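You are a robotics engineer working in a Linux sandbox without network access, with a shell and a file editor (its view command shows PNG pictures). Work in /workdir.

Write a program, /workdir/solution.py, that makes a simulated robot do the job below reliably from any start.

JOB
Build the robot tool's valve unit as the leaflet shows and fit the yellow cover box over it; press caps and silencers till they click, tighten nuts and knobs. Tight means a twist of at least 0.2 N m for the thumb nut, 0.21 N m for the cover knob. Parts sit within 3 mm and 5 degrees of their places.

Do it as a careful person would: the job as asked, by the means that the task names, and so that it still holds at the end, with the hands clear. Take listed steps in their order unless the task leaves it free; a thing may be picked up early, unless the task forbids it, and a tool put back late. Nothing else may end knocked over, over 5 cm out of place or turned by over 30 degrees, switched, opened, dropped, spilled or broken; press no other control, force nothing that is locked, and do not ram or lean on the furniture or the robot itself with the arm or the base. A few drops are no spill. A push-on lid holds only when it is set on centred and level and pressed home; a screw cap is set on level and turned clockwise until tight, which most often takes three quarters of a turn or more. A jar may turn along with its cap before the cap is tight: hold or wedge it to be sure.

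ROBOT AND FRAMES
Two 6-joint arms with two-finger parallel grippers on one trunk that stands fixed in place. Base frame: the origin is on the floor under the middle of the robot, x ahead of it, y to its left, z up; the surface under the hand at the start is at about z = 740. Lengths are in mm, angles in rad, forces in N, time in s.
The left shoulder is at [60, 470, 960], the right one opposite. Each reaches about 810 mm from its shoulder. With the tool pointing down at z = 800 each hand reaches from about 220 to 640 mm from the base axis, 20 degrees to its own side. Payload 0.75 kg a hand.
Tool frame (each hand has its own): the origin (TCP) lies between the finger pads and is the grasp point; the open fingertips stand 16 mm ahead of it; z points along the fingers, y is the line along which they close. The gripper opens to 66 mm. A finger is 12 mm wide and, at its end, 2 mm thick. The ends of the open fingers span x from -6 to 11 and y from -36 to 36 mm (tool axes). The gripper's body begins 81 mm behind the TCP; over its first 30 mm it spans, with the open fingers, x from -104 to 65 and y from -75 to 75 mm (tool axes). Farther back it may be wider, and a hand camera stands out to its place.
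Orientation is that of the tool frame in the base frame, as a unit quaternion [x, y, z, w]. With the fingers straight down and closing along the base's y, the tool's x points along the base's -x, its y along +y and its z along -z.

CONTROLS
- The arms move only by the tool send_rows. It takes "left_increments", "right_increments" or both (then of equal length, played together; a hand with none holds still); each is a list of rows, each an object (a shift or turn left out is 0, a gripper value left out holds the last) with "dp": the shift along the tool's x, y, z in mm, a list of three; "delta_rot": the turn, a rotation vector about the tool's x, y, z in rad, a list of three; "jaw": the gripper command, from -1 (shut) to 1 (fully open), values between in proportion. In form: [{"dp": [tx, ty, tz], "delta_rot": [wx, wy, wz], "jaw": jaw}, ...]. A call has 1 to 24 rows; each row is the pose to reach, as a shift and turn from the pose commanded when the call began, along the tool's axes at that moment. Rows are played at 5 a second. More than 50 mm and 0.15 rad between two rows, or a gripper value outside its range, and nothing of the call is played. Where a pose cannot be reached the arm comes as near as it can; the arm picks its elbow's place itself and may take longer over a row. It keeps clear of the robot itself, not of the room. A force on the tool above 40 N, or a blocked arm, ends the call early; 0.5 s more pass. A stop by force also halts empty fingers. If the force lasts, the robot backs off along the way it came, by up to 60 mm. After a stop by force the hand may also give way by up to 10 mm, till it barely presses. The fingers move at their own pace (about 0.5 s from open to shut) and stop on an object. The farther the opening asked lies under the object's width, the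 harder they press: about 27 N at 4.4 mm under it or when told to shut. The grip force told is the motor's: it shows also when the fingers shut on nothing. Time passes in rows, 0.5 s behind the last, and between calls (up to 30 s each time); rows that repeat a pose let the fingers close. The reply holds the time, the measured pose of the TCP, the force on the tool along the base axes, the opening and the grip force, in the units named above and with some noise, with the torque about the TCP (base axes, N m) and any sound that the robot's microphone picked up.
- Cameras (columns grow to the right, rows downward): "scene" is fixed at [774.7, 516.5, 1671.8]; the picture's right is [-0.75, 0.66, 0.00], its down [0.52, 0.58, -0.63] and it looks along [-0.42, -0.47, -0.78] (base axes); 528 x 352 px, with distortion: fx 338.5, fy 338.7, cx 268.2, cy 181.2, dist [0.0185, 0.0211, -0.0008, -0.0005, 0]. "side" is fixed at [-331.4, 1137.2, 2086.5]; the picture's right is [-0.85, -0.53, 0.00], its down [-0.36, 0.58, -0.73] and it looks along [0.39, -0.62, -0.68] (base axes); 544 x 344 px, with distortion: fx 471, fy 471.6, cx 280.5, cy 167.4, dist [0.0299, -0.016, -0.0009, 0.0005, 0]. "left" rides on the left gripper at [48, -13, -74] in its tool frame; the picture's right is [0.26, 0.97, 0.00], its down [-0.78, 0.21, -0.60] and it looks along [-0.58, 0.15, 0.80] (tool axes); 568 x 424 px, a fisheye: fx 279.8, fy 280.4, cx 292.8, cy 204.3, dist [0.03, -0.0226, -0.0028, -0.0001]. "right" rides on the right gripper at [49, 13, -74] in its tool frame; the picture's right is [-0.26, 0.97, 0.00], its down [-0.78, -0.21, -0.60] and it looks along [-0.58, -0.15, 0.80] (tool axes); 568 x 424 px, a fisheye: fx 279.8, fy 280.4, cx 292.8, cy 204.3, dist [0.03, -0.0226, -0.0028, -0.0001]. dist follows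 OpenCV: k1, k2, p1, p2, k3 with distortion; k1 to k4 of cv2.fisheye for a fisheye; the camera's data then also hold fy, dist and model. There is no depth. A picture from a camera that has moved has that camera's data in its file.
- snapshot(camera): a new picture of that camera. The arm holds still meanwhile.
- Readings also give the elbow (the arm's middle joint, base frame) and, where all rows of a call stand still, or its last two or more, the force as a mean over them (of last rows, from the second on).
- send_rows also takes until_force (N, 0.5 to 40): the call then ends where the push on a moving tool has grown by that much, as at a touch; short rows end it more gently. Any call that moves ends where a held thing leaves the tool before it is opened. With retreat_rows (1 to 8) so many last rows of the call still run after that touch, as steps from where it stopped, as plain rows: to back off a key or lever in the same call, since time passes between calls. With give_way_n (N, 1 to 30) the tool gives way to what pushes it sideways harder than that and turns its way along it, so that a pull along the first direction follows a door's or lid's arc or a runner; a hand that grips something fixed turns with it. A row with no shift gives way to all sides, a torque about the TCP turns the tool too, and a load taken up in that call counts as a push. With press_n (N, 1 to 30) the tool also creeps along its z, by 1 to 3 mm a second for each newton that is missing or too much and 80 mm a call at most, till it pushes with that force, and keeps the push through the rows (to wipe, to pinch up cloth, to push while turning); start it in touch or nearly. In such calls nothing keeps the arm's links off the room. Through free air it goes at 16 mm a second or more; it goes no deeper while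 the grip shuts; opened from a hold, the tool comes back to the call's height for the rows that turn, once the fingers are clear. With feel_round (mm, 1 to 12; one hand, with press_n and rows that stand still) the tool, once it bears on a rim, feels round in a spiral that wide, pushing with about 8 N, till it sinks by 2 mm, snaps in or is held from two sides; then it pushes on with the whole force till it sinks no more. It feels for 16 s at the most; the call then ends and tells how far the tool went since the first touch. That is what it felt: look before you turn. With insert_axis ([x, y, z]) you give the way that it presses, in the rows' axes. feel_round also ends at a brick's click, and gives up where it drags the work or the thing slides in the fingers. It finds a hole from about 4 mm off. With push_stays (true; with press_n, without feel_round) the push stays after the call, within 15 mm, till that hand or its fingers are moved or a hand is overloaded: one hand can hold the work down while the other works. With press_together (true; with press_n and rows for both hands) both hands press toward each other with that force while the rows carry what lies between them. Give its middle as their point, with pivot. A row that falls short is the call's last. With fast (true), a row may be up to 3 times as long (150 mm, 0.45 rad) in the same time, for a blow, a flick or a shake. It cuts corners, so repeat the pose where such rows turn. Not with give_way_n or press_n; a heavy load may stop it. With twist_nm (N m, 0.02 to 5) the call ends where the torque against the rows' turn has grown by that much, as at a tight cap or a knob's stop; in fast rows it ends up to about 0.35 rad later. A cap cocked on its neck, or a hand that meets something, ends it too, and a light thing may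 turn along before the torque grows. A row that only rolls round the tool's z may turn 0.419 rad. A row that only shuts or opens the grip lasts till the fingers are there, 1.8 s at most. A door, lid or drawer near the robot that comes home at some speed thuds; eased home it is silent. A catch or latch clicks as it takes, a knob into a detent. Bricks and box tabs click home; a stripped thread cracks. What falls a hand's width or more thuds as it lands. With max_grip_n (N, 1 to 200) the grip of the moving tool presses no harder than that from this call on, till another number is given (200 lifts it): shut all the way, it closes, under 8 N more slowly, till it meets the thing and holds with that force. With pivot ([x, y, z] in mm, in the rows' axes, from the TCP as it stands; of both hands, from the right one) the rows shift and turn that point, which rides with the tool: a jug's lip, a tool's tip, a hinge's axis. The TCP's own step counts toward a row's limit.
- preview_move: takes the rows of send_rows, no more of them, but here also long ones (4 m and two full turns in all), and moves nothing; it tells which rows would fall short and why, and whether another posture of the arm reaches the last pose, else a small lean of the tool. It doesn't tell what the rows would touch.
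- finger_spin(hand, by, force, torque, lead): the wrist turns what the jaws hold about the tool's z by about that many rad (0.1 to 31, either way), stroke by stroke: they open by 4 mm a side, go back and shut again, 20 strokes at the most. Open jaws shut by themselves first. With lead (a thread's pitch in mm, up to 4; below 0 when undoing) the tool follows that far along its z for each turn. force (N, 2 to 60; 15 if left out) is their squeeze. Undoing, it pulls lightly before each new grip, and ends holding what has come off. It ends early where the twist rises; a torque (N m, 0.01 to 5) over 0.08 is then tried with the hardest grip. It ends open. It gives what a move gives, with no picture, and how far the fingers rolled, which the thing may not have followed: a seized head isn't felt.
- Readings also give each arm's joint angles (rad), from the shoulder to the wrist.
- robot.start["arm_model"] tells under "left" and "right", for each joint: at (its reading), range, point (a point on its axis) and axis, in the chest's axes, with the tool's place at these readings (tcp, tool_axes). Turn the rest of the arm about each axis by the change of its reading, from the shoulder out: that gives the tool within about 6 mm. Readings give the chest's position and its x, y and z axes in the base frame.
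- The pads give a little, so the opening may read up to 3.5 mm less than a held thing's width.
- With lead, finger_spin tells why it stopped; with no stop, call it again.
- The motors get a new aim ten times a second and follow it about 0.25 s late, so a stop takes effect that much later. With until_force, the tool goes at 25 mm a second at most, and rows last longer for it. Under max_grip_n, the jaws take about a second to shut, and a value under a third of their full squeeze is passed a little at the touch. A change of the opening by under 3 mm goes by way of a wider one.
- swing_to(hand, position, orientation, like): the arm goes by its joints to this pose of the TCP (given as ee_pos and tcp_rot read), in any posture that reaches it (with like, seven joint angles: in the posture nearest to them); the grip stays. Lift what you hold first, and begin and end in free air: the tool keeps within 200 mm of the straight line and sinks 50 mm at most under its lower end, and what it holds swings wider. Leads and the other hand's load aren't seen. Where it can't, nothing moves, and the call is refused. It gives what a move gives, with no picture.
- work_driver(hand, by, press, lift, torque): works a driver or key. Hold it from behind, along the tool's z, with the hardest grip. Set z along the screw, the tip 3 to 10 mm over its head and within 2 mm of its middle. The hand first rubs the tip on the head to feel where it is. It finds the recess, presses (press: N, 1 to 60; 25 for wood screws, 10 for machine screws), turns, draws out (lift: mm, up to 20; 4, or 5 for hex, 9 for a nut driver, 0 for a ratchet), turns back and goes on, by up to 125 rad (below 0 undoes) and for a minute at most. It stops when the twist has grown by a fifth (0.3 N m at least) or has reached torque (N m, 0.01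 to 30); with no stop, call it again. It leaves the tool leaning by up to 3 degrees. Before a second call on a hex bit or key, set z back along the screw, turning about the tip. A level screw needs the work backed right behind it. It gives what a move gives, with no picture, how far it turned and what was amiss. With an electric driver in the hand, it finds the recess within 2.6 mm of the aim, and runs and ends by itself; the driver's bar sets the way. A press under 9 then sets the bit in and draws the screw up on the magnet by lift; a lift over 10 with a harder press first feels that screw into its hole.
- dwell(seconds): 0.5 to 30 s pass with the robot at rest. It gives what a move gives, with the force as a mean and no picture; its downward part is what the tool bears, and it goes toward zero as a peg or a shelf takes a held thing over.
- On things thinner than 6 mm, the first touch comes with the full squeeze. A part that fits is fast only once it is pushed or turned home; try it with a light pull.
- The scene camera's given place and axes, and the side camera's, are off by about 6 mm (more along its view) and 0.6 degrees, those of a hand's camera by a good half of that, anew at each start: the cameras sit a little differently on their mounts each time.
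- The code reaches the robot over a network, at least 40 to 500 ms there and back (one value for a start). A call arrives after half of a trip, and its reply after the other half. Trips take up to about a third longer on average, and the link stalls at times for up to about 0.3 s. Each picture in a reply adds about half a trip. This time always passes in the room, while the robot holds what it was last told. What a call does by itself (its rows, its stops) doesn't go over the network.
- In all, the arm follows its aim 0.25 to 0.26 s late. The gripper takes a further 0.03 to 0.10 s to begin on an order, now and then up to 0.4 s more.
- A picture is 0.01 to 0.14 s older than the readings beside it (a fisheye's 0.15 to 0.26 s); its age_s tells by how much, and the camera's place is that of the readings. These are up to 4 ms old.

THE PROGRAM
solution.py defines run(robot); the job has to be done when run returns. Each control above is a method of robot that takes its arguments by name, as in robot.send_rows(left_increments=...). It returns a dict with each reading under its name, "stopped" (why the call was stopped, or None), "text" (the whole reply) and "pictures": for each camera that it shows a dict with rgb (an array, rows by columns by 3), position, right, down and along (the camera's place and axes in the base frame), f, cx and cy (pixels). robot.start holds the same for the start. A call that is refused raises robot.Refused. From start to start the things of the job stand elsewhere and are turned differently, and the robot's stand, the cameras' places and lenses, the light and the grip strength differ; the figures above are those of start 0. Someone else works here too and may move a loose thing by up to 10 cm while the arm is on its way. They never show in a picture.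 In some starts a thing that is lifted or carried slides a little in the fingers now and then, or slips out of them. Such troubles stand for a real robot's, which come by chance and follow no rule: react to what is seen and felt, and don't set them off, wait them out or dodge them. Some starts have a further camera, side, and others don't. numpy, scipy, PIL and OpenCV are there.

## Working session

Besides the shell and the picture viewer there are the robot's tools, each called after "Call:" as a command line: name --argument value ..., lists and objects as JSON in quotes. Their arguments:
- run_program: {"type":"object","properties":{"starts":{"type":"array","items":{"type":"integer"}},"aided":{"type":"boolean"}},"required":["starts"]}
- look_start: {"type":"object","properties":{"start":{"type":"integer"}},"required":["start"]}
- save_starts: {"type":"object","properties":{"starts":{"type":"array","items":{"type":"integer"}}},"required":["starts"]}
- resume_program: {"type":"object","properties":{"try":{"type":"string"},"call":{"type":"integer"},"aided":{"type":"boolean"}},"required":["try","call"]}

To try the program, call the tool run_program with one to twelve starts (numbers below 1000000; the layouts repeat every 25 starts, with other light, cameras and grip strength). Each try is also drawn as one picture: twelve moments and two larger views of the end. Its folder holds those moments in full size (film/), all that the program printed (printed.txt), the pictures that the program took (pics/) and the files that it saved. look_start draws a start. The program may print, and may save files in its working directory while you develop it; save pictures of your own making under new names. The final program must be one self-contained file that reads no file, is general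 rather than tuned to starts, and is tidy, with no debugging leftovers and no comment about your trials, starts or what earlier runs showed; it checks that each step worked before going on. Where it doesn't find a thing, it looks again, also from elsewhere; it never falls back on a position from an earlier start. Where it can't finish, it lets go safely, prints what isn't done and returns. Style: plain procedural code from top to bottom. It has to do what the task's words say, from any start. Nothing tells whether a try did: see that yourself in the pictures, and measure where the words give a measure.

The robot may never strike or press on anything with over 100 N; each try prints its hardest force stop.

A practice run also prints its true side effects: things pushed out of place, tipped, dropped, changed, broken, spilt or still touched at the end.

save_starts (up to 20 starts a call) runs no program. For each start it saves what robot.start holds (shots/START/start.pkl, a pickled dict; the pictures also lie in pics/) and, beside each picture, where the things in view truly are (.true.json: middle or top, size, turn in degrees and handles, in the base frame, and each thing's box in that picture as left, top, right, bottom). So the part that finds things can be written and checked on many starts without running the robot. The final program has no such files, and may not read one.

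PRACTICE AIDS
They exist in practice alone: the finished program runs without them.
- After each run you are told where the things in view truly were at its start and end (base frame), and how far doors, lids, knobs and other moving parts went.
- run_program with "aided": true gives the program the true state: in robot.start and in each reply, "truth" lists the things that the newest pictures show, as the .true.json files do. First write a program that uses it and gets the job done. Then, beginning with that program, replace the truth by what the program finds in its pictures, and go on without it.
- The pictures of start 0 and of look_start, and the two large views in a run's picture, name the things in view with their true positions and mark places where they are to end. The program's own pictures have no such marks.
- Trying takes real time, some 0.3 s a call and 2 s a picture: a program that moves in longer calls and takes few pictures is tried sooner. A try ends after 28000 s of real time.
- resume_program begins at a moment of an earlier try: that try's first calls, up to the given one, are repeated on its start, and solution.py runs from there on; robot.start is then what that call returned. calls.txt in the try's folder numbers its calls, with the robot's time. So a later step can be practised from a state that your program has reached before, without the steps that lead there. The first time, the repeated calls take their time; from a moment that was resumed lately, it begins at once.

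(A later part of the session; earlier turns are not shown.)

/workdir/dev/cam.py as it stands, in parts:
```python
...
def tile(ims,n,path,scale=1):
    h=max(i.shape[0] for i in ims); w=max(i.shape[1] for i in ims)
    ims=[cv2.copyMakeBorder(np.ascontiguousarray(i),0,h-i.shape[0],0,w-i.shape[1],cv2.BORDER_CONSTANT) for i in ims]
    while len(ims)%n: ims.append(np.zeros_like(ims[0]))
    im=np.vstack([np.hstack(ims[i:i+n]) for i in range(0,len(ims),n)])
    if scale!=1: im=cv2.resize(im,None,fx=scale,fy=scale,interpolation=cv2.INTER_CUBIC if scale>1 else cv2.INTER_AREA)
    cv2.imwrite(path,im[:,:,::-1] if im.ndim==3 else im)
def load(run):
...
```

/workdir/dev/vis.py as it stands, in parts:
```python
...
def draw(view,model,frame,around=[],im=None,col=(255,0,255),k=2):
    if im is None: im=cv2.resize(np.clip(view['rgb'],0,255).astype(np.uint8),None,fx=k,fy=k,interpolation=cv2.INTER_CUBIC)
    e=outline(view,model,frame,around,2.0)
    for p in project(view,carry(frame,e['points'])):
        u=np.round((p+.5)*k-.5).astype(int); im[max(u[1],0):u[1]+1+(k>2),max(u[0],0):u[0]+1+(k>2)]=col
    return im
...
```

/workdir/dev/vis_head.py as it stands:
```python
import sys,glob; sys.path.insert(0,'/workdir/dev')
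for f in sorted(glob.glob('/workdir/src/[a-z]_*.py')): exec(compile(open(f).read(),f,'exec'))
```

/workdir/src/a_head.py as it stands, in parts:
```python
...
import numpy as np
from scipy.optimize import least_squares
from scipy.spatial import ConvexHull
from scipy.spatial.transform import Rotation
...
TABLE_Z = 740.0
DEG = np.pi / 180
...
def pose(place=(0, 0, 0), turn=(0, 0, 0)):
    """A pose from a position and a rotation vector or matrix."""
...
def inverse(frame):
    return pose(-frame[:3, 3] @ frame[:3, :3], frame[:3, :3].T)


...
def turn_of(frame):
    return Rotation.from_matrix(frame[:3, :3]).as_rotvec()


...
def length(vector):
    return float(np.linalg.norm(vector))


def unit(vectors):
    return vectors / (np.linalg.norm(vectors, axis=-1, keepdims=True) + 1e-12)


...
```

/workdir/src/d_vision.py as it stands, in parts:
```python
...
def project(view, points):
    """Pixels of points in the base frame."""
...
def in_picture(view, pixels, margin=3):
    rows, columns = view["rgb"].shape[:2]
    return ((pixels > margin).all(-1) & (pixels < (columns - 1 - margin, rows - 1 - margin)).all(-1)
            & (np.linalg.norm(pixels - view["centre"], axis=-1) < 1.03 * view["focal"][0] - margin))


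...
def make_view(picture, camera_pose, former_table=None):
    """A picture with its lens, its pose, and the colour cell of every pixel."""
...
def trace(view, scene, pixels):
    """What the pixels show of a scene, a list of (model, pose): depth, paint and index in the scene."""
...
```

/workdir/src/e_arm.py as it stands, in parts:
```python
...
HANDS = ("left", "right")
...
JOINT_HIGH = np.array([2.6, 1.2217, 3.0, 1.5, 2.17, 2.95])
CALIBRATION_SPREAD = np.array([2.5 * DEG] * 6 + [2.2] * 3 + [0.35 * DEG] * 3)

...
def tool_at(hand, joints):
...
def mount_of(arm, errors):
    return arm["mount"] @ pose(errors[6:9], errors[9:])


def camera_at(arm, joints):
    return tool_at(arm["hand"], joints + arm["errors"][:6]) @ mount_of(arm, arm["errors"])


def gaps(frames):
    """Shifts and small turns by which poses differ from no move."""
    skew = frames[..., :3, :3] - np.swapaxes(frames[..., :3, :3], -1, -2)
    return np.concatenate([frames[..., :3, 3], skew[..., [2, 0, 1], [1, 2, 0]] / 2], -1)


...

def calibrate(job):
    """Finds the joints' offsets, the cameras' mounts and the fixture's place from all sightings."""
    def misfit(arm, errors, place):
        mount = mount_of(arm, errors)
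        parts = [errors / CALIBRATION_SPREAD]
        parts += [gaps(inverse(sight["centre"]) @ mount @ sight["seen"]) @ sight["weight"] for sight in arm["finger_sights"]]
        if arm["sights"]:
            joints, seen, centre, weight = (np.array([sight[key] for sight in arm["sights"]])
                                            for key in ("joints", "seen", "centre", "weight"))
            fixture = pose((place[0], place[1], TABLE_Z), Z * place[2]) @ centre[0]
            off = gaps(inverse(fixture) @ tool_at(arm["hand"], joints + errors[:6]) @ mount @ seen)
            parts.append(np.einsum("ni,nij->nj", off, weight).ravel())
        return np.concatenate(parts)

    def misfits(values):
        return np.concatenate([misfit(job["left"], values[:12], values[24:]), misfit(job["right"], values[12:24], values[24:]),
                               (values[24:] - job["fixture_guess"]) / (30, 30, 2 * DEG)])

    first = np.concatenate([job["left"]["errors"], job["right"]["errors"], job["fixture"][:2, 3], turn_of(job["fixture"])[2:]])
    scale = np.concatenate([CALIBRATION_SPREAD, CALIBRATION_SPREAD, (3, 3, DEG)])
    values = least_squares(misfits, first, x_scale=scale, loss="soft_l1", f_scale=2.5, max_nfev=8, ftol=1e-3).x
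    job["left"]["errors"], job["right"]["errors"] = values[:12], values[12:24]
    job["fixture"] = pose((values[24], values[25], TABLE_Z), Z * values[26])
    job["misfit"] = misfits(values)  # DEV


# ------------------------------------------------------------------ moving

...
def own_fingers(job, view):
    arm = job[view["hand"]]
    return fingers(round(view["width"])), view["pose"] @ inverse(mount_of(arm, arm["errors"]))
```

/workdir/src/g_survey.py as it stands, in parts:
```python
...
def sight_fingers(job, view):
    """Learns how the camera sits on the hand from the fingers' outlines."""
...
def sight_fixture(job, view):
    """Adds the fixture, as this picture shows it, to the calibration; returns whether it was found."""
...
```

```bash
cd /workdir; grep -v '#' runs/008_start4/trace.txt; grep -h '#' runs/008_start4/trace.txt | grep -v picture | head -24 | cut -c1-150; grep -c . runs/008_*/trace.txt; grep -h '^fixture' runs/008_*/trace.txt | awk '$2<0.6'
```

```text
fingers 0.8707054264356042 93 [-3.43 -2.05  4.91  0.01  0.   -0.  ]
fixture 0.7346718572487846 678 [ 21.73 -10.62  -2.93  -0.45   2.51   5.05]
fingers 0.9003576227912197 97 [-3.25 -2.08  4.79  0.01  0.   -0.  ]
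fixture 0.7619987688298466 601 [ 9.18 -7.49 -7.2   1.11  4.02  3.5 ]
fixture 0.7084571360569484 322 [12.3   4.17  6.41  0.96  1.38  2.49]
fixture 0.7284204808148089 574 [12.22  1.02 -7.88  1.71  1.16  0.28]
fixture 0.721598135948904 608 [ -1.14 -12.4   -0.83   1.84   2.26  -1.03]
fixture 0.7607889961394677 523 [1.95 2.73 1.38 0.75 0.06 0.64]
[-0.83  0.45 -0.15  1.68 -0.83  4.76  3.16  0.19 -5.01 -0.46  0.14  0.17] [432.89  -0.56 740.  ] 0.8319601976405946
fingers 0.9628680580192142 103 [-0.    0.28  0.62  0.   -0.   -0.  ]
fingers 0.9152165295880869 99 [ 4.59 -0.36 -5.4   0.    0.    0.  ]
fixture 0.705463310756928 638 [-12.55 -20.07   4.47  -2.06   2.91  -0.28]
fingers 0.7571329293311189 82 [ 4.39 -0.29 -5.28  0.    0.    0.  ]
fixture 0.7407036021768895 582 [ 3.21  3.65 14.92  0.65  0.78  0.04]
fixture 0.7044625980629798 226 [ 2.58  2.93 -1.99 -0.57  1.22 -0.27]
fixture 0.7434609794858722 638 [ 1.46  3.44  3.73 -0.35 -0.22 -0.  ]
fixture 0.7483786187326728 582 [ 4.29 -1.18 -0.21 -0.02 -0.11 -0.09]
fixture 0.697852930985254 497 [ 0.22 -0.67  2.69 -0.27  0.25  0.05]
[ 0.85  0.51 -0.47 -0.93 -2.85 -0.17  1.46  0.12  7.47 -0.31  0.16  0.01] [438.57   3.99 740.  ] 1.4262545579874693
fingers 0.6321128876794369 68 [-0.27 -0.07  0.4   0.   -0.    0.  ]
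  #1 t=3 r [ 287.2 -498.6 1007.4] off [-2.8  1.4 -2.6] 1.3 deg F [8. 1. 1.] w 66.0 g 0.1   
  #2 t=6 l [ 358.8   27.7 1016.9] off [-1.7 -1.5 -4. ] 0.9 deg F [-13.  19.  -8.] w 65.9 g 0.0   
  #4 t=10 l [408.8  27.  963.9] off [ 2.4 -2.3 -3.8] 0.3 deg F [-15.  17.  -5.] w 65.9 g 0.0   
  #6 t=13 l [322.3  30.6 965.9] off [  0.   -3.5 -14.3] 1.3 deg F [ 4. -8.  2.] w 65.9 g 0.1   
  #8 t=17 l [301.7  80.4 955.1] off [ 0.1  3.2 -6.2] 0.7 deg F [  6. -11.  -1.] w 65.9 g 0.1   
  #10 t=22 l [432.2  92.5 953.1] off [ 1.   3.  -5.3] 0.8 deg F [-13.  11.  -2.] w 65.9 g 0.0   
  #12 t=25 l [ 328.2   99.  1071. ] off [ 0.8 -0.4 -4. ] 0.6 deg F [ 1. -2.  2.] w 65.9 g 0.1   
  #14 t=29 l [ 527.3  159.8 1007.1] off [ 0.6  0.9 -2.9] 0.8 deg F [-13.   9.  -3.] w 65.9 g 0.0   
  #16 t=31 l [ 538.6  430.8 1004.7] off [-1.4  0.8 -5.3] 1.1 deg F [19. -1.  3.] w 65.9 g 0.0   
  #18 t=33 l [ 387.7  502.1 1008.2] off [-2.3  2.1 -1.8] 0.5 deg F [12.  0. -0.] w 65.9 g 0.0   
  #20 t=36 l [ 383.9  261.2 1007.4] off [-6.1  1.2 -2.6] 0.8 deg F [-8.  6. -4.] w 65.9 g 0.1   
  #22 t=38 l [ 235.8  127.8 1006.5] off [ 0.8 -2.2 -3.5] 0.6 deg F [-4. 10. -4.] w 65.9 g 0.0   
  #24 t=41 l [ 233.4  396.8 1008.2] off [-1.6 -3.2 -1.8] 0.5 deg F [ 6. -3.  2.] w 65.9 g 0.2   
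  #26 t=44 l [263.7 261.5 850.1] off [ 0.1  1.2 -1.3] 0.8 deg F [ 1. -1.  5.] w 65.9 g 0.0   
  #28 t=50 l [229.2 355.  859.6] off [-1.2  0.1  1. ] 0.6 deg F [2. 0. 5.] w 65.9 g 0.0   
  #30 t=55 l [299.  386.8 953.5] off [-0.5  1.3 -1.5] 0.6 deg F [-7.  2. -4.] w 65.9 g 0.0   
  #31 t=57 l [302.7 386.4 871.4] off [-0.4 -0.6 -2. ] 0.4 deg F [-0. -1.  5.] w 65.9 g 0.0   
  #33 t=62 l [283.7 490.2 954.3] off [ 2.  -0.3 -0.7] 0.2 deg F [-5. -4. -1.] w 65.9 g 0.0   
  #34 t=64 l [278.7 500.7 880.5] off [-1.  -0.2 -0.2] 0.7 deg F [2. 1. 5.] w 65.9 g 0.0   
  #36 t=69 l [527.8 324.3 860.3] off [ 2.5  0.5 -5.3] 1.0 deg F [3. 0. 5.] w 65.9 g 0.0   
  #38 t=73 l [ 286.9  501.8 1002.4] off [-3.1  1.8 -7.6] 0.8 deg F [9. 0. 2.] w 65.9 g 0.0   
  #39 t=77 r [ 375.2  -33.5 1011.9] off [ 1.6 -0.4 -8.8] 1.2 deg F [-13. -20.  -7.] w 66.0 g 0.0   
  #41 t=80 r [421.4 -32.  959.7] off [ 3.1  1.1 -7.9] 0.7 deg F [-1. -1.  2.] w 66.0 g 0.1   
  #43 t=84 r [332.  -44.2 968.9] off [ -0.    0.3 -10.9] 1.4 deg F [-10. -19.  -5.] w 66.0 g 0.0   
runs/008_start0/trace.txt:95
runs/008_start10/trace.txt:86
runs/008_start12/trace.txt:92
runs/008_start15/trace.txt:87
runs/008_start18/trace.txt:85
runs/008_start23/trace.txt:87
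runs/008_start4/trace.txt:97
runs/008_start9/trace.txt:81
fixture 0.3383930168794234 202 [-21.49  25.99 -10.05  -4.13  -0.46   0.8 ]
fixture 0.5078653597581592 106 [-1.68 -9.27  3.87 -2.72  0.25  0.64]
fixture 0.3148977803177908 207 [  0.73 -13.7    0.62   0.68   0.37   0.39]
fixture 0.4122668703205337 213 [  5.86 -14.55   5.88  -2.18  -0.38  -0.34]
fixture 0.3951884015088646 110 [ 4.4  13.75  0.75 -0.11  0.79 -1.09]
```

```bash
cd /workdir; python - <<'E'
s=open('src/e_arm.py').read()
a=s.index('def calibrate(job)'); b=s.index('# ------------------------------------------------------------------ moving')
s=s[:a]+'''def misfits(arm, errors, place):
    """For each of an arm's sightings, how badly it agrees with these errors and this place of the fixture."""
    mount = mount_of(arm, errors)
    rows = [gaps(inverse(sight["centre"]) @ mount @ sight["seen"]) @ sight["weight"] for sight in arm["finger_sights"]]
    if arm["sights"]:
        joints, seen, weight = (np.array([sight[key] for sight in arm["sights"]]) for key in ("joints", "seen", "weight"))
        fixture = pose((place[0], place[1], TABLE_Z), Z * place[2]) @ arm["sights"][0]["centre"]
        off = gaps(inverse(fixture) @ tool_at(arm["hand"], joints + errors[:6]) @ mount @ seen)
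        rows += list(np.einsum("ni,nij->nj", off, weight))
    return np.reshape(rows, (-1, 6))


def calibrate(job):
    """Finds the joints' offsets, the cameras' mounts and the fixture's place from all sightings."""
    spread = np.concatenate([CALIBRATION_SPREAD, CALIBRATION_SPREAD, (40, 40, 1.5 * DEG)])
    expected = np.concatenate([np.zeros(24), job["fixture_guess"][:2], [0]])
    values = np.concatenate([job["left"]["errors"], job["right"]["errors"], job["fixture"][:2, 3], turn_of(job["fixture"])[2:]])
    for tolerance in (1e3, 20, 5, 5):
        normal, pull = np.diag(spread ** -2.0), (values - expected) / spread ** 2
        for first, hand in zip((0, 12), HANDS):
            own = np.r_[first:first + 12, 24:27]
            tried = np.array([misfits(job[hand], each[:12], each[12:])
                              for each in np.vstack([values[own], values[own] + np.diag(spread[own] / 1000)])])
            weight = np.repeat(1 / (1 + (tried[0] ** 2).sum(1) / tolerance ** 2), 6)
            slope = (tried[1:] - tried[0]).reshape(15, -1) * 1000 / spread[own, None]
            normal[np.ix_(own, own)] += (slope * weight) @ slope.T
            pull[own] += slope @ (weight * tried[0].ravel())
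        values = values - np.linalg.solve(normal, pull)
    job["left"]["errors"], job["right"]["errors"] = values[:12], values[12:24]
    job["fixture"] = pose((values[24], values[25], TABLE_Z), Z * values[26])


'''+s[b:]
s=s.replace("[2.2] * 3 + [0.35 * DEG] * 3","[2.5] * 3 + [0.35 * DEG] * 3")
open('src/e_arm.py','w').write(s)
s=open('src/a_head.py').read().replace("from scipy.optimize import least_squares\n",""); open('src/a_head.py','w').write(s)
E
cat >> dev/vis.py <<'E'

def say(*a): 
    if VERB: print(*a)
VERB=False
def rawviews(run): return [pickle.load(open(f,'rb')) for f in sorted(glob.glob(f'/workdir/runs/{run}/v/*.pkl'))]
def mkview(job,d):
    arm=job[d['hand']]; v=make_view(d['picture'],camera_at(arm,d['joints']),arm['table']); arm['table']=v['table']
    v.update(joints=d['joints'],hand=d['hand'],width=d['width']); return v
def freshjob(R):
    j=R[0]['job']; job=dict(fixture_guess=j['fixture_guess'],fixture=pose((*j['fixture_guess'][:2],740)))
    for h in HANDS: job[h]=dict(j[h],errors=np.zeros(12),sights=[],finger_sights=[],table=None)
    return job
U=np.r_[[DEG]*6,1,1,1,[DEG]*3]
E
cat > dev/t16.py <<'E'
exec(open('/workdir/dev/vis.py').read())
for s in (0,4,9,10,12,15,18,23):
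    R=rawviews(f'008_start{s}'); job=freshjob(R); VERB=s==4; bad=[]
    for h in HANDS:
        D=[d for d in R if d['hand']==h]
        for k,d in enumerate(D[:10]):
            v=mkview(job,d)
            if k in(0,1,9): sight_fingers(job,v)
            if k<6 and not sight_fixture(job,v): bad.append((h,k))
    calibrate(job); place=np.r_[job['fixture'][:2,3],turn_of(job['fixture'])[2]]
    print(s,place/[1,1,DEG],job['fixture_guess'],bad)
    for h in HANDS: print('   ',job[h]['errors']/U,np.linalg.norm(misfits(job[h],job[h]['errors'],place),axis=1).round(1))
    pickle.dump(job,open(f'tmp/job{s}.pkl','wb'))
E
time python dev/t16.py
```

```text
0 [383.31 -50.05   0.23] [377.24 -78.14   0.  ] [('left', 2)]
    [ 0.07  0.64 -0.54  0.06  0.2  -1.38 -1.14 -2.97  5.32  0.04  0.05  0.06] [1.3 1.3 1.2 2.5 5.7 2.1 2.7 2.4]
    [ 0.66  0.49 -0.04 -1.7  -0.36  0.6  -0.2  -2.33  0.99 -0.16 -0.14  0.14] [1.6 1.7 1.4 2.9 1.1 1.6 4.  3.2 2.5]
fingers 0.8707054264356042 93 [-3.43 -2.05  4.91  0.01  0.   -0.  ]
fixture 0.7346718572487846 678 [ 21.73 -10.62  -2.93  -0.45   2.51   5.05]
fingers 0.9020273574044771 96 [-0.22 -0.07  0.25  0.    0.   -0.  ]
fixture 0.7656496004290001 604 [-0.53 -2.42 -1.65 -0.05  0.13  0.1 ]
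fixture 0.7137083607370949 327 [-0.01  0.15  0.57 -0.46 -0.06 -0.2 ]
fixture 0.7348477854623168 579 [-2.33 -0.6   1.25 -0.   -0.37 -0.4 ]
fixture 0.7319122498689012 617 [0.51 0.43 0.01 0.02 0.29 0.  ]
fixture 0.7637492695806327 524 [0.12 1.22 1.75 0.46 0.43 0.08]
fingers 0.8908727837519513 96 [-0.04  0.28  0.55  0.   -0.    0.  ]
fingers 0.9152165295880869 99 [ 4.59 -0.36 -5.4   0.    0.    0.  ]
fixture 0.6983938773273454 632 [-13.54 -20.86   4.46  -2.07   2.92  -0.41]
fingers 0.7591143834891669 82 [ 0.19  0.04 -0.25  0.    0.    0.  ]
fixture 0.7486423793492044 587 [ 1.34  2.02 -0.12  0.29 -0.3  -0.12]
fixture 0.7096838623715135 228 [-1.96 -2.35 -0.4  -0.35  0.57 -0.37]
fixture 0.7493627871229657 642 [ 3.8   6.54  5.71 -0.36 -0.4  -0.2 ]
fixture 0.7491028276268382 582 [ 3.9  -0.72 -0.39 -0.   -0.02 -0.11]
fixture 0.7040335973696009 502 [-0.11 -0.25  2.69 -0.19  0.26  0.06]
fingers 0.6427980067396383 70 [-0.31 -0.06  0.34  0.   -0.    0.  ]
4 [438.75   4.13   0.52] [405.74  14.37   0.  ] []
    [-0.12  0.47 -0.17  1.68 -0.83  4.72  3.05  0.27 -5.1  -0.46  0.15  0.18] [1.2 1.1 0.8 2.8 2.5 2.3 2.4 1.7 3.3]
    [ 0.84  0.58 -0.54 -0.92 -2.81 -0.21  1.5   0.18  7.35 -0.37  0.16  0.  ] [ 1.3  1.3  1.1  2.9  3.6 12.3  3.1  3.5  3.5]
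9 [ 435.07 -101.61   -0.34] [ 438.44 -126.      0.  ] []
    [-0.88  0.91 -0.49  1.53 -1.41  0.5  -2.41 -2.32 -6.62 -0.56  0.47 -0.07] [1.8 1.7 1.4 2.6 4.  3.  4.2 3.2 1.9]
    [ 1.53  0.62 -0.19 -4.31 -0.65  5.02  0.36 -4.07 -5.81 -0.34 -0.09  0.21] [2.  2.  1.6 2.5 2.  2.1 3.7 4.5 3.3]
10 [430.27  -1.71  -0.2 ] [435.54 -20.14   0.  ] []
    [-0.68  0.4   0.11  1.57 -0.46 -2.44  2.39  1.63  1.68 -0.22 -0.08  0.13] [1.1 1.  0.9 3.2 3.3 1.6 2.4 1.9 3.3]
    [-0.24  0.23  0.37 -0.43  0.87 -0.84 -0.75  0.56 -4.   -0.47  0.01  0.1 ] [1.7 1.7 6.2 3.6 3.  3.7 2.1 3.7]
12 [430.07 103.42   0.32] [428.    46.31   0.  ] []
    [ 0.13  0.6  -0.39  0.91  1.9   0.04 -2.5   2.11  1.74  0.12 -0.   -0.07] [1.6 1.7 1.7 2.5 4.4 2.6 6.3 2.  3.1]
    [-1.27  0.26  0.11  3.57  0.84  1.11  0.72  0.48 -4.34 -0.51  0.46  0.28] [ 1.7  1.6  1.3  3.   3.7 10.9  2.3  3.   2.9]
15 [433.61 -46.91   0.26] [426.04 -27.84   0.  ] []
    [-0.41  0.64 -0.06  2.98  0.87 -0.07 -2.5  -0.22  0.96 -0.26 -0.18 -0.03] [ 1.2  1.1  1.  15.8  3.7  2.5  2.3  3.6  3.8]
    [ 0.29  0.39 -0.03  0.57 -1.63 -4.41  4.9  -0.97 -2.58  0.04 -0.18  0.09] [1.6 1.7 1.6 2.3 2.1 2.2 2.9 1.2 2.8]
18 [445.66 106.82   0.7 ] [432. 146.   0.] [('right', 2)]
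    [ 0.45  0.48 -0.3   1.15 -1.89 -2.76 -0.99 -0.76  8.23 -0.17  0.27 -0.1 ] [1.4 1.4 1.3 1.8 2.4 1.4 2.9 2.7 2.4]
    [-0.68  0.83 -1.08  2.76 -3.15  2.13 -2.49  1.65 -1.5   0.02 -0.05  0.18] [ 1.6  1.7  1.7  2.2  2.5  3.7  3.4 72.3]
23 [435.82 -96.63   0.37] [ 435.06 -149.79    0.  ] [('left', 0)]
    [ 0.52  0.2  -0.19 -0.13  0.22  0.19 -1.39 -4.41 -1.65 -0.38 -0.19 -0.12] [1.1 1.1 0.9 2.2 3.4 3.  3.2 4.3]
    [-1.56 -0.02  0.32  4.67 -1.3  -0.19  1.27  1.73  1.26 -0.3   0.39 -0.15] [1.2 1.2 1.  2.7 1.7 1.8 3.1 2.2 2.8]
real	0m21.007s
user	0m20.717s
sys	0m0.342s
```

```bash
cd /workdir; cat > dev/t17.py <<'E'
exec(open('/workdir/dev/vis.py').read())
ims=[]
for s,h,k in ((0,'left',2),(18,'right',2),(18,'right',5),(23,'left',0),(15,'left',0),(4,'right',2)):
    job=pickle.load(open(f'tmp/job{s}.pkl','rb')); d=[d for d in rawviews(f'008_start{s}') if d['hand']==h][k]; v=mkview(job,d)
    ims.append(draw(v,FIXTURE,job['fixture'],[own_fingers(job,v)],k=1))
for s in (0,):
    ims+=[d['picture']['rgb'] for d in rawviews(f'008_start{s}')[-3:]]
tile(ims,3,'tmp/a.png',1)
E
python dev/t17.py
```

```text
(no output)
```

View /workdir/tmp/a.png

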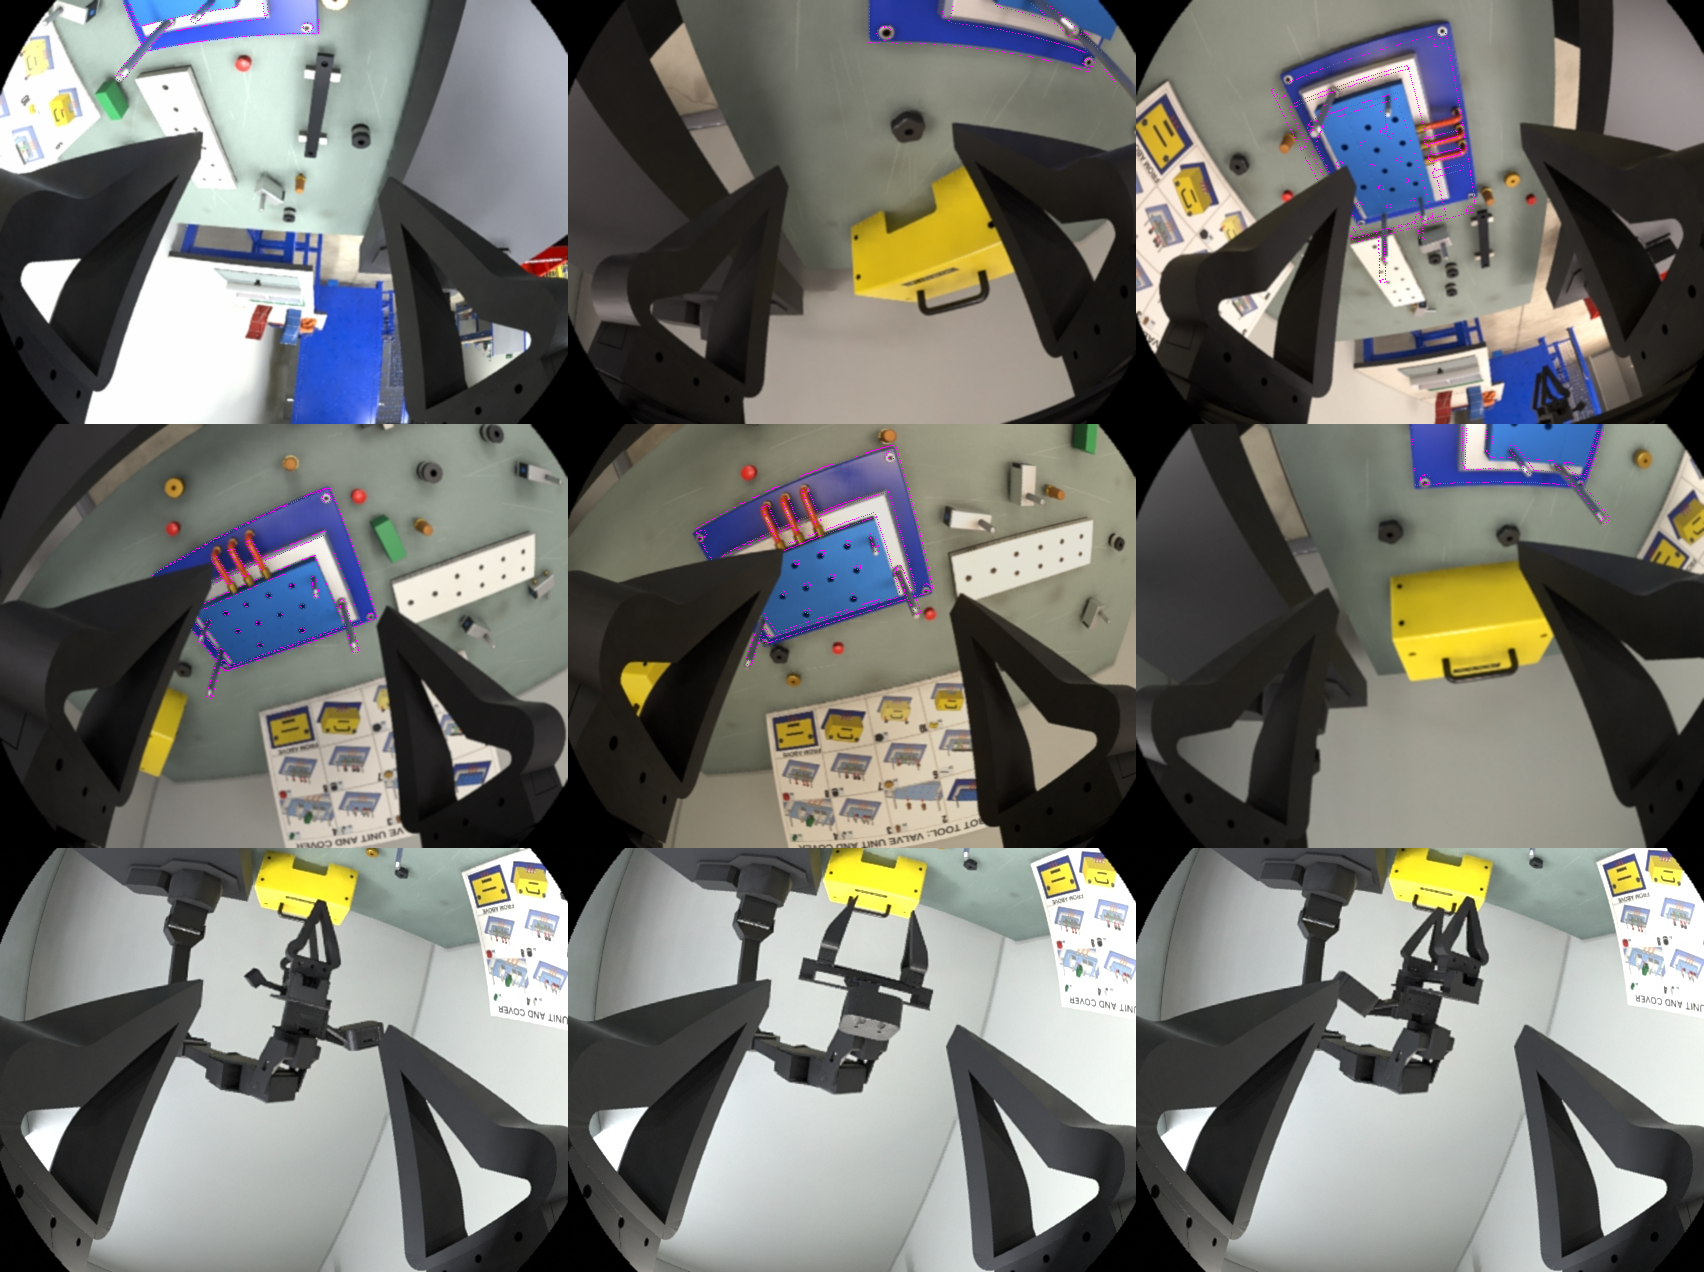

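```bash
cd /workdir; grep -A14 -m1 't=.* r \[[345]' runs/008_start18/trace.txt | tail -3; grep ' r \[' runs/008_start18/trace.txt | cut -c1-330 | head -9; grep -h 't=' runs/008_*/trace.txt | cut -d'g' -f3- | sed 's/^[ 0-9.]*//' | sed 's/[0-9.]\+/N/g' | sort | uniq -c; python - <<'E'
exec(open('/workdir/dev/vis.py').read())
for d in [d for d in rawviews('008_start18') if d['hand']=='right'][:7]: print(d['joints'])
E
```

```text
fixture 0.6477380317255277 577 [-15.07  -8.22  -1.57   0.07  -1.62   0.04]
  #53 t=130 r [401.2 -16.5 984. ] off [ -42.  -145.   -90.6] 42.1 deg F [ 8.  9. -2.] w 66.1 g 0.0   right hand out of reach, approached as far as the arm can: row 5 (row 5: the arm is stretched; short by 4.0 mm and 0.052 rad)
  #54 picture 23 right
  #1 t=4 r [ 285.2 -500.4 1004.5] off [-4.8 -0.4 -5.5] 1.4 deg F [ 8. -0.  1.] w 66.1 g 0.1   
  #43 t=106 r [ 342.5  -10.  1016.8] off [ 1.8  3.  -3.6] 0.7 deg F [2. 2. 5.] w 66.1 g 0.2   
  #45 t=111 r [382.9  -5.7 955.5] off [  2.4   0.  -11.8] 1.0 deg F [0. 1. 4.] w 66.1 g 0.0   
  #47 t=115 r [329.6 -12.5 890.6] off [-104.3 -221.4  -88.9] 3.0 deg F [ 5. 12. -5.] w 66.1 g 0.0   
  #49 t=121 r [355.3  46.7 968.5] off [ 0.9 -2.2  8. ] 0.8 deg F [ 8. 18.  0.] w 66.1 g 0.1   
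  #51 t=127 r [436.2 -18.1 972.8] off [ 2.4  0.5 15.1] 1.9 deg F [-1.  0.  3.] w 66.1 g 0.0   
  #53 t=130 r [401.2 -16.5 984. ] off [ -42.  -145.   -90.6] 42.1 deg F [ 8.  9. -2.] w 66.1 g 0.0   right hand out of reach, approached as far as the arm can: row 5 (row 5: the arm is stretched; short by 4.0 mm and 0.052 rad)
  #55 t=135 r [ 515.  -151.2 1021.3] off [ 1.1 -2.7 11.3] 1.7 deg F [ 1.  2. -4.] w 66.1 g 0.1   
  #57 t=139 r [ 517.6 -383.7 1018.1] off [-2.4 -3.7  8.1] 2.0 deg F [15.  4.  4.] w 66.1 g 0.0   
    300 
      2 right hand out of reach, approached as far as the arm can: row N (row N: the arm is stretched; short by N mm and N rad)
      2 right hand out of reach, approached as far as the arm can: row N (row N: the arm would meet the robot's body; short by N mm and N rad)
[ 1.02  0.78  0.51 -0.01  1.87  0.39]
[0.92 0.94 0.41 0.14 1.81 1.54]
[ 1.13  1.17  0.25 -0.3   2.11  2.31]
[ 1.14  0.53  1.23 -0.35  0.95  0.65]
[ 0.78  0.86  0.53  0.23  1.71 -1.23]
[ 0.88  0.92  0.34  0.13  1.94 -0.74]
[ 0.65  0.72  0.57 -0.1   1.84  0.62]
```

```bash
cd /workdir; grep -B1 "robot's body" runs/008_*/trace.txt | cut -c1-300; cat > dev/t18.py <<'E'
exec(open('/workdir/dev/vis.py').read())
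from cam import ortho
ims=[]
for s in (0,4,9,10,12,15,18,23):
    job=pickle.load(open(f'tmp/job{s}.pkl','rb')); R=rawviews(f'008_start{s}')
    G=np.moveaxis(np.mgrid[900:100:-2,700:-700:-2,745:746],0,-1)[:,:,0].astype(float); acc=np.zeros(G.shape); W=np.zeros(G.shape[:2])+1e-9
    for h in HANDS:
      for d in [d for d in R if d['hand']==h][:12 if h=='left' else 10]:
        v=mkview(job,d); px=project(v,G); ok=in_picture(v,px)
        pp=np.mgrid[0:424:4,0:568:4].reshape(2,-1).T[:,::-1].astype(float); dep=trace(v,[own_fingers(job,v)],pp)[0].reshape(106,142)
        fm=cv2.erode(np.isinf(dep).astype(np.float32),np.ones((5,5)))
        ok=ok*cv2.remap(fm,(px/4).astype(np.float32),None,1)
        w=ok*((v['pose'][2,3]-745)/np.linalg.norm(G-v['pose'][:3,3],axis=2))**30
        acc+=w[...,None]*cv2.remap(v['rgb']/v['table']*130,px.astype(np.float32),None,1); W+=w
    ims.append(np.clip(acc/W[...,None],0,255).astype(np.uint8))
tile(ims[:6],2,'tmp/a.png',1.2)
E
python dev/t18.py
```

```text
runs/008_start0/trace.txt-  #62 picture 28 right
runs/008_start0/trace.txt:  #63 t=123 r [114.2 -90.5 852.7] off [-0.1 -2.7  0.4] 0.4 deg F [ 1. -2.  2.] w 65.9 g 0.0   right hand out of reach, approached as far as the arm can: row 18 (row 18: the arm would meet the robot's body; short by 5.0 mm and 0.0 rad)
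--
runs/008_start4/trace.txt-  #64 t=125 r [147.4  28.6 949.2] off [-0.6 -0.2 -5.8] 1.0 deg F [  1. -18.  -3.] w 66.0 g 0.1   
runs/008_start4/trace.txt:  #65 t=127 r [138.9  34.2 849.9] off [-0.1  0.  -3.2] 0.8 deg F [-0.  2.  4.] w 66.0 g 0.1   right hand out of reach, approached as far as the arm can: row 7 (row 7: the arm would meet the robot's body; short by 3.0 mm and 0.0 rad)
```

View /workdir/tmp/a.png

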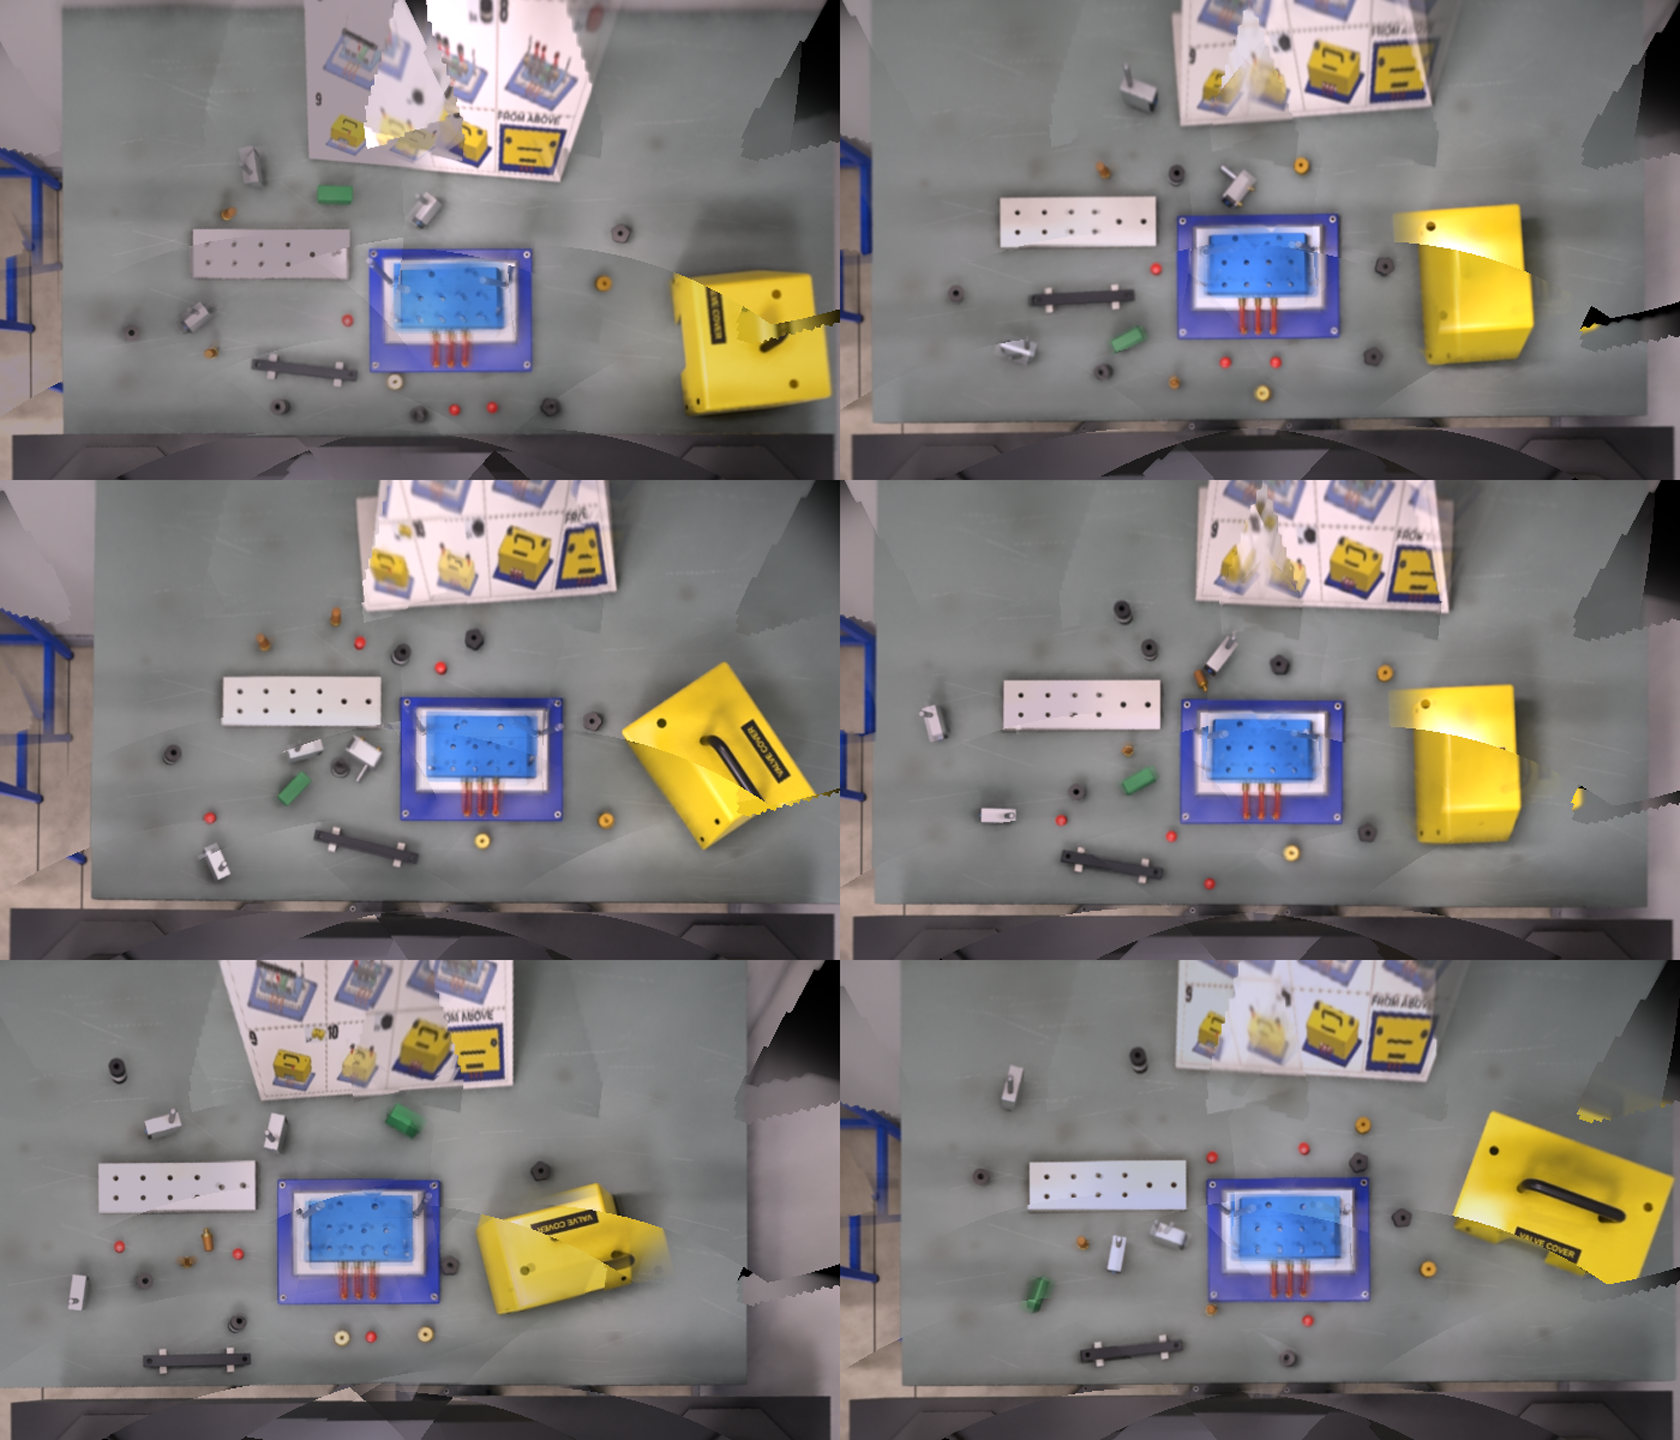

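```bash
cd /workdir; sed -i 's/\[2.5\] \* 3 + \[0.35 \* DEG\] \* 3/[2.5, 2.5, 4.5] + [0.35 * DEG] * 3/' src/e_arm.py; cat > dev/t19.py <<'E'
exec(open('/workdir/dev/vis.py').read())
S=(0,4,9,10,12,15,18,23); VIEWS=[]
for s in S:
    job=pickle.load(open(f'tmp/job{s}.pkl','rb')); R=rawviews(f'008_start{s}'); tr=pickle.load(open(f'runs/008_start{s}/truth.pkl','rb'))
    for d in R:
        v=mkview(job,d); v.update(truth=tr,s=s,fing=own_fingers(job,v),F=job['fixture']); v['rgb']=v['rgb'].astype(np.float32); VIEWS.append(v)
def near(name,maxd,standing=True):
    out=[]
    for v in VIEWS:
        for t in v['truth']:
            if t['name']!=name or (t['tilt']<3)!=standing: continue
            c=np.array(t['centre']); px=project(v,c)
            if length(c-v['pose'][:3,3])<maxd and in_picture(v,px,25) and np.isinf(trace(v,[v['fing']],px+np.array([(0,0),(18,18),(-18,18)]))[0]).all(): out.append((v,t))
    return out
def crop(v,c,r=45,size=300):
    return cv2.resize(cv2.getRectSubPix(np.clip(v['rgb'],0,255).astype(np.uint8),(2*r,2*r),tuple(project(v,c))),(size,size),interpolation=cv2.INTER_CUBIC)
if __name__=='__main__':
    ims=[]
    for name in('air valve','exhaust silencer','coil cap','thumb nut','cover knob','blanking block'):
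        o=near(name,270); print(name,len(o))
        o.sort(key=lambda a:-abs(unit(np.array(a[1]['centre'])-a[0]['pose'][:3,3])[2])*-1)
        ims+=[crop(v,np.array(t['centre']),45 if name in('air valve','blanking block') else 28) for v,t in o[:4]]
    for name in('air valve','exhaust silencer'):
        o=near(name,350,False); o.sort(key=lambda a:length(np.array(a[1]['centre'])-a[0]['pose'][:3,3])); ims+=[crop(v,np.array(t['centre'])) for v,t in o[:3]]
    tile(ims,6,'tmp/a.png')
E
python dev/t19.py
```

```text
air valve 23
exhaust silencer 5
coil cap 29
thumb nut 15
cover knob 4
blanking block 12
```

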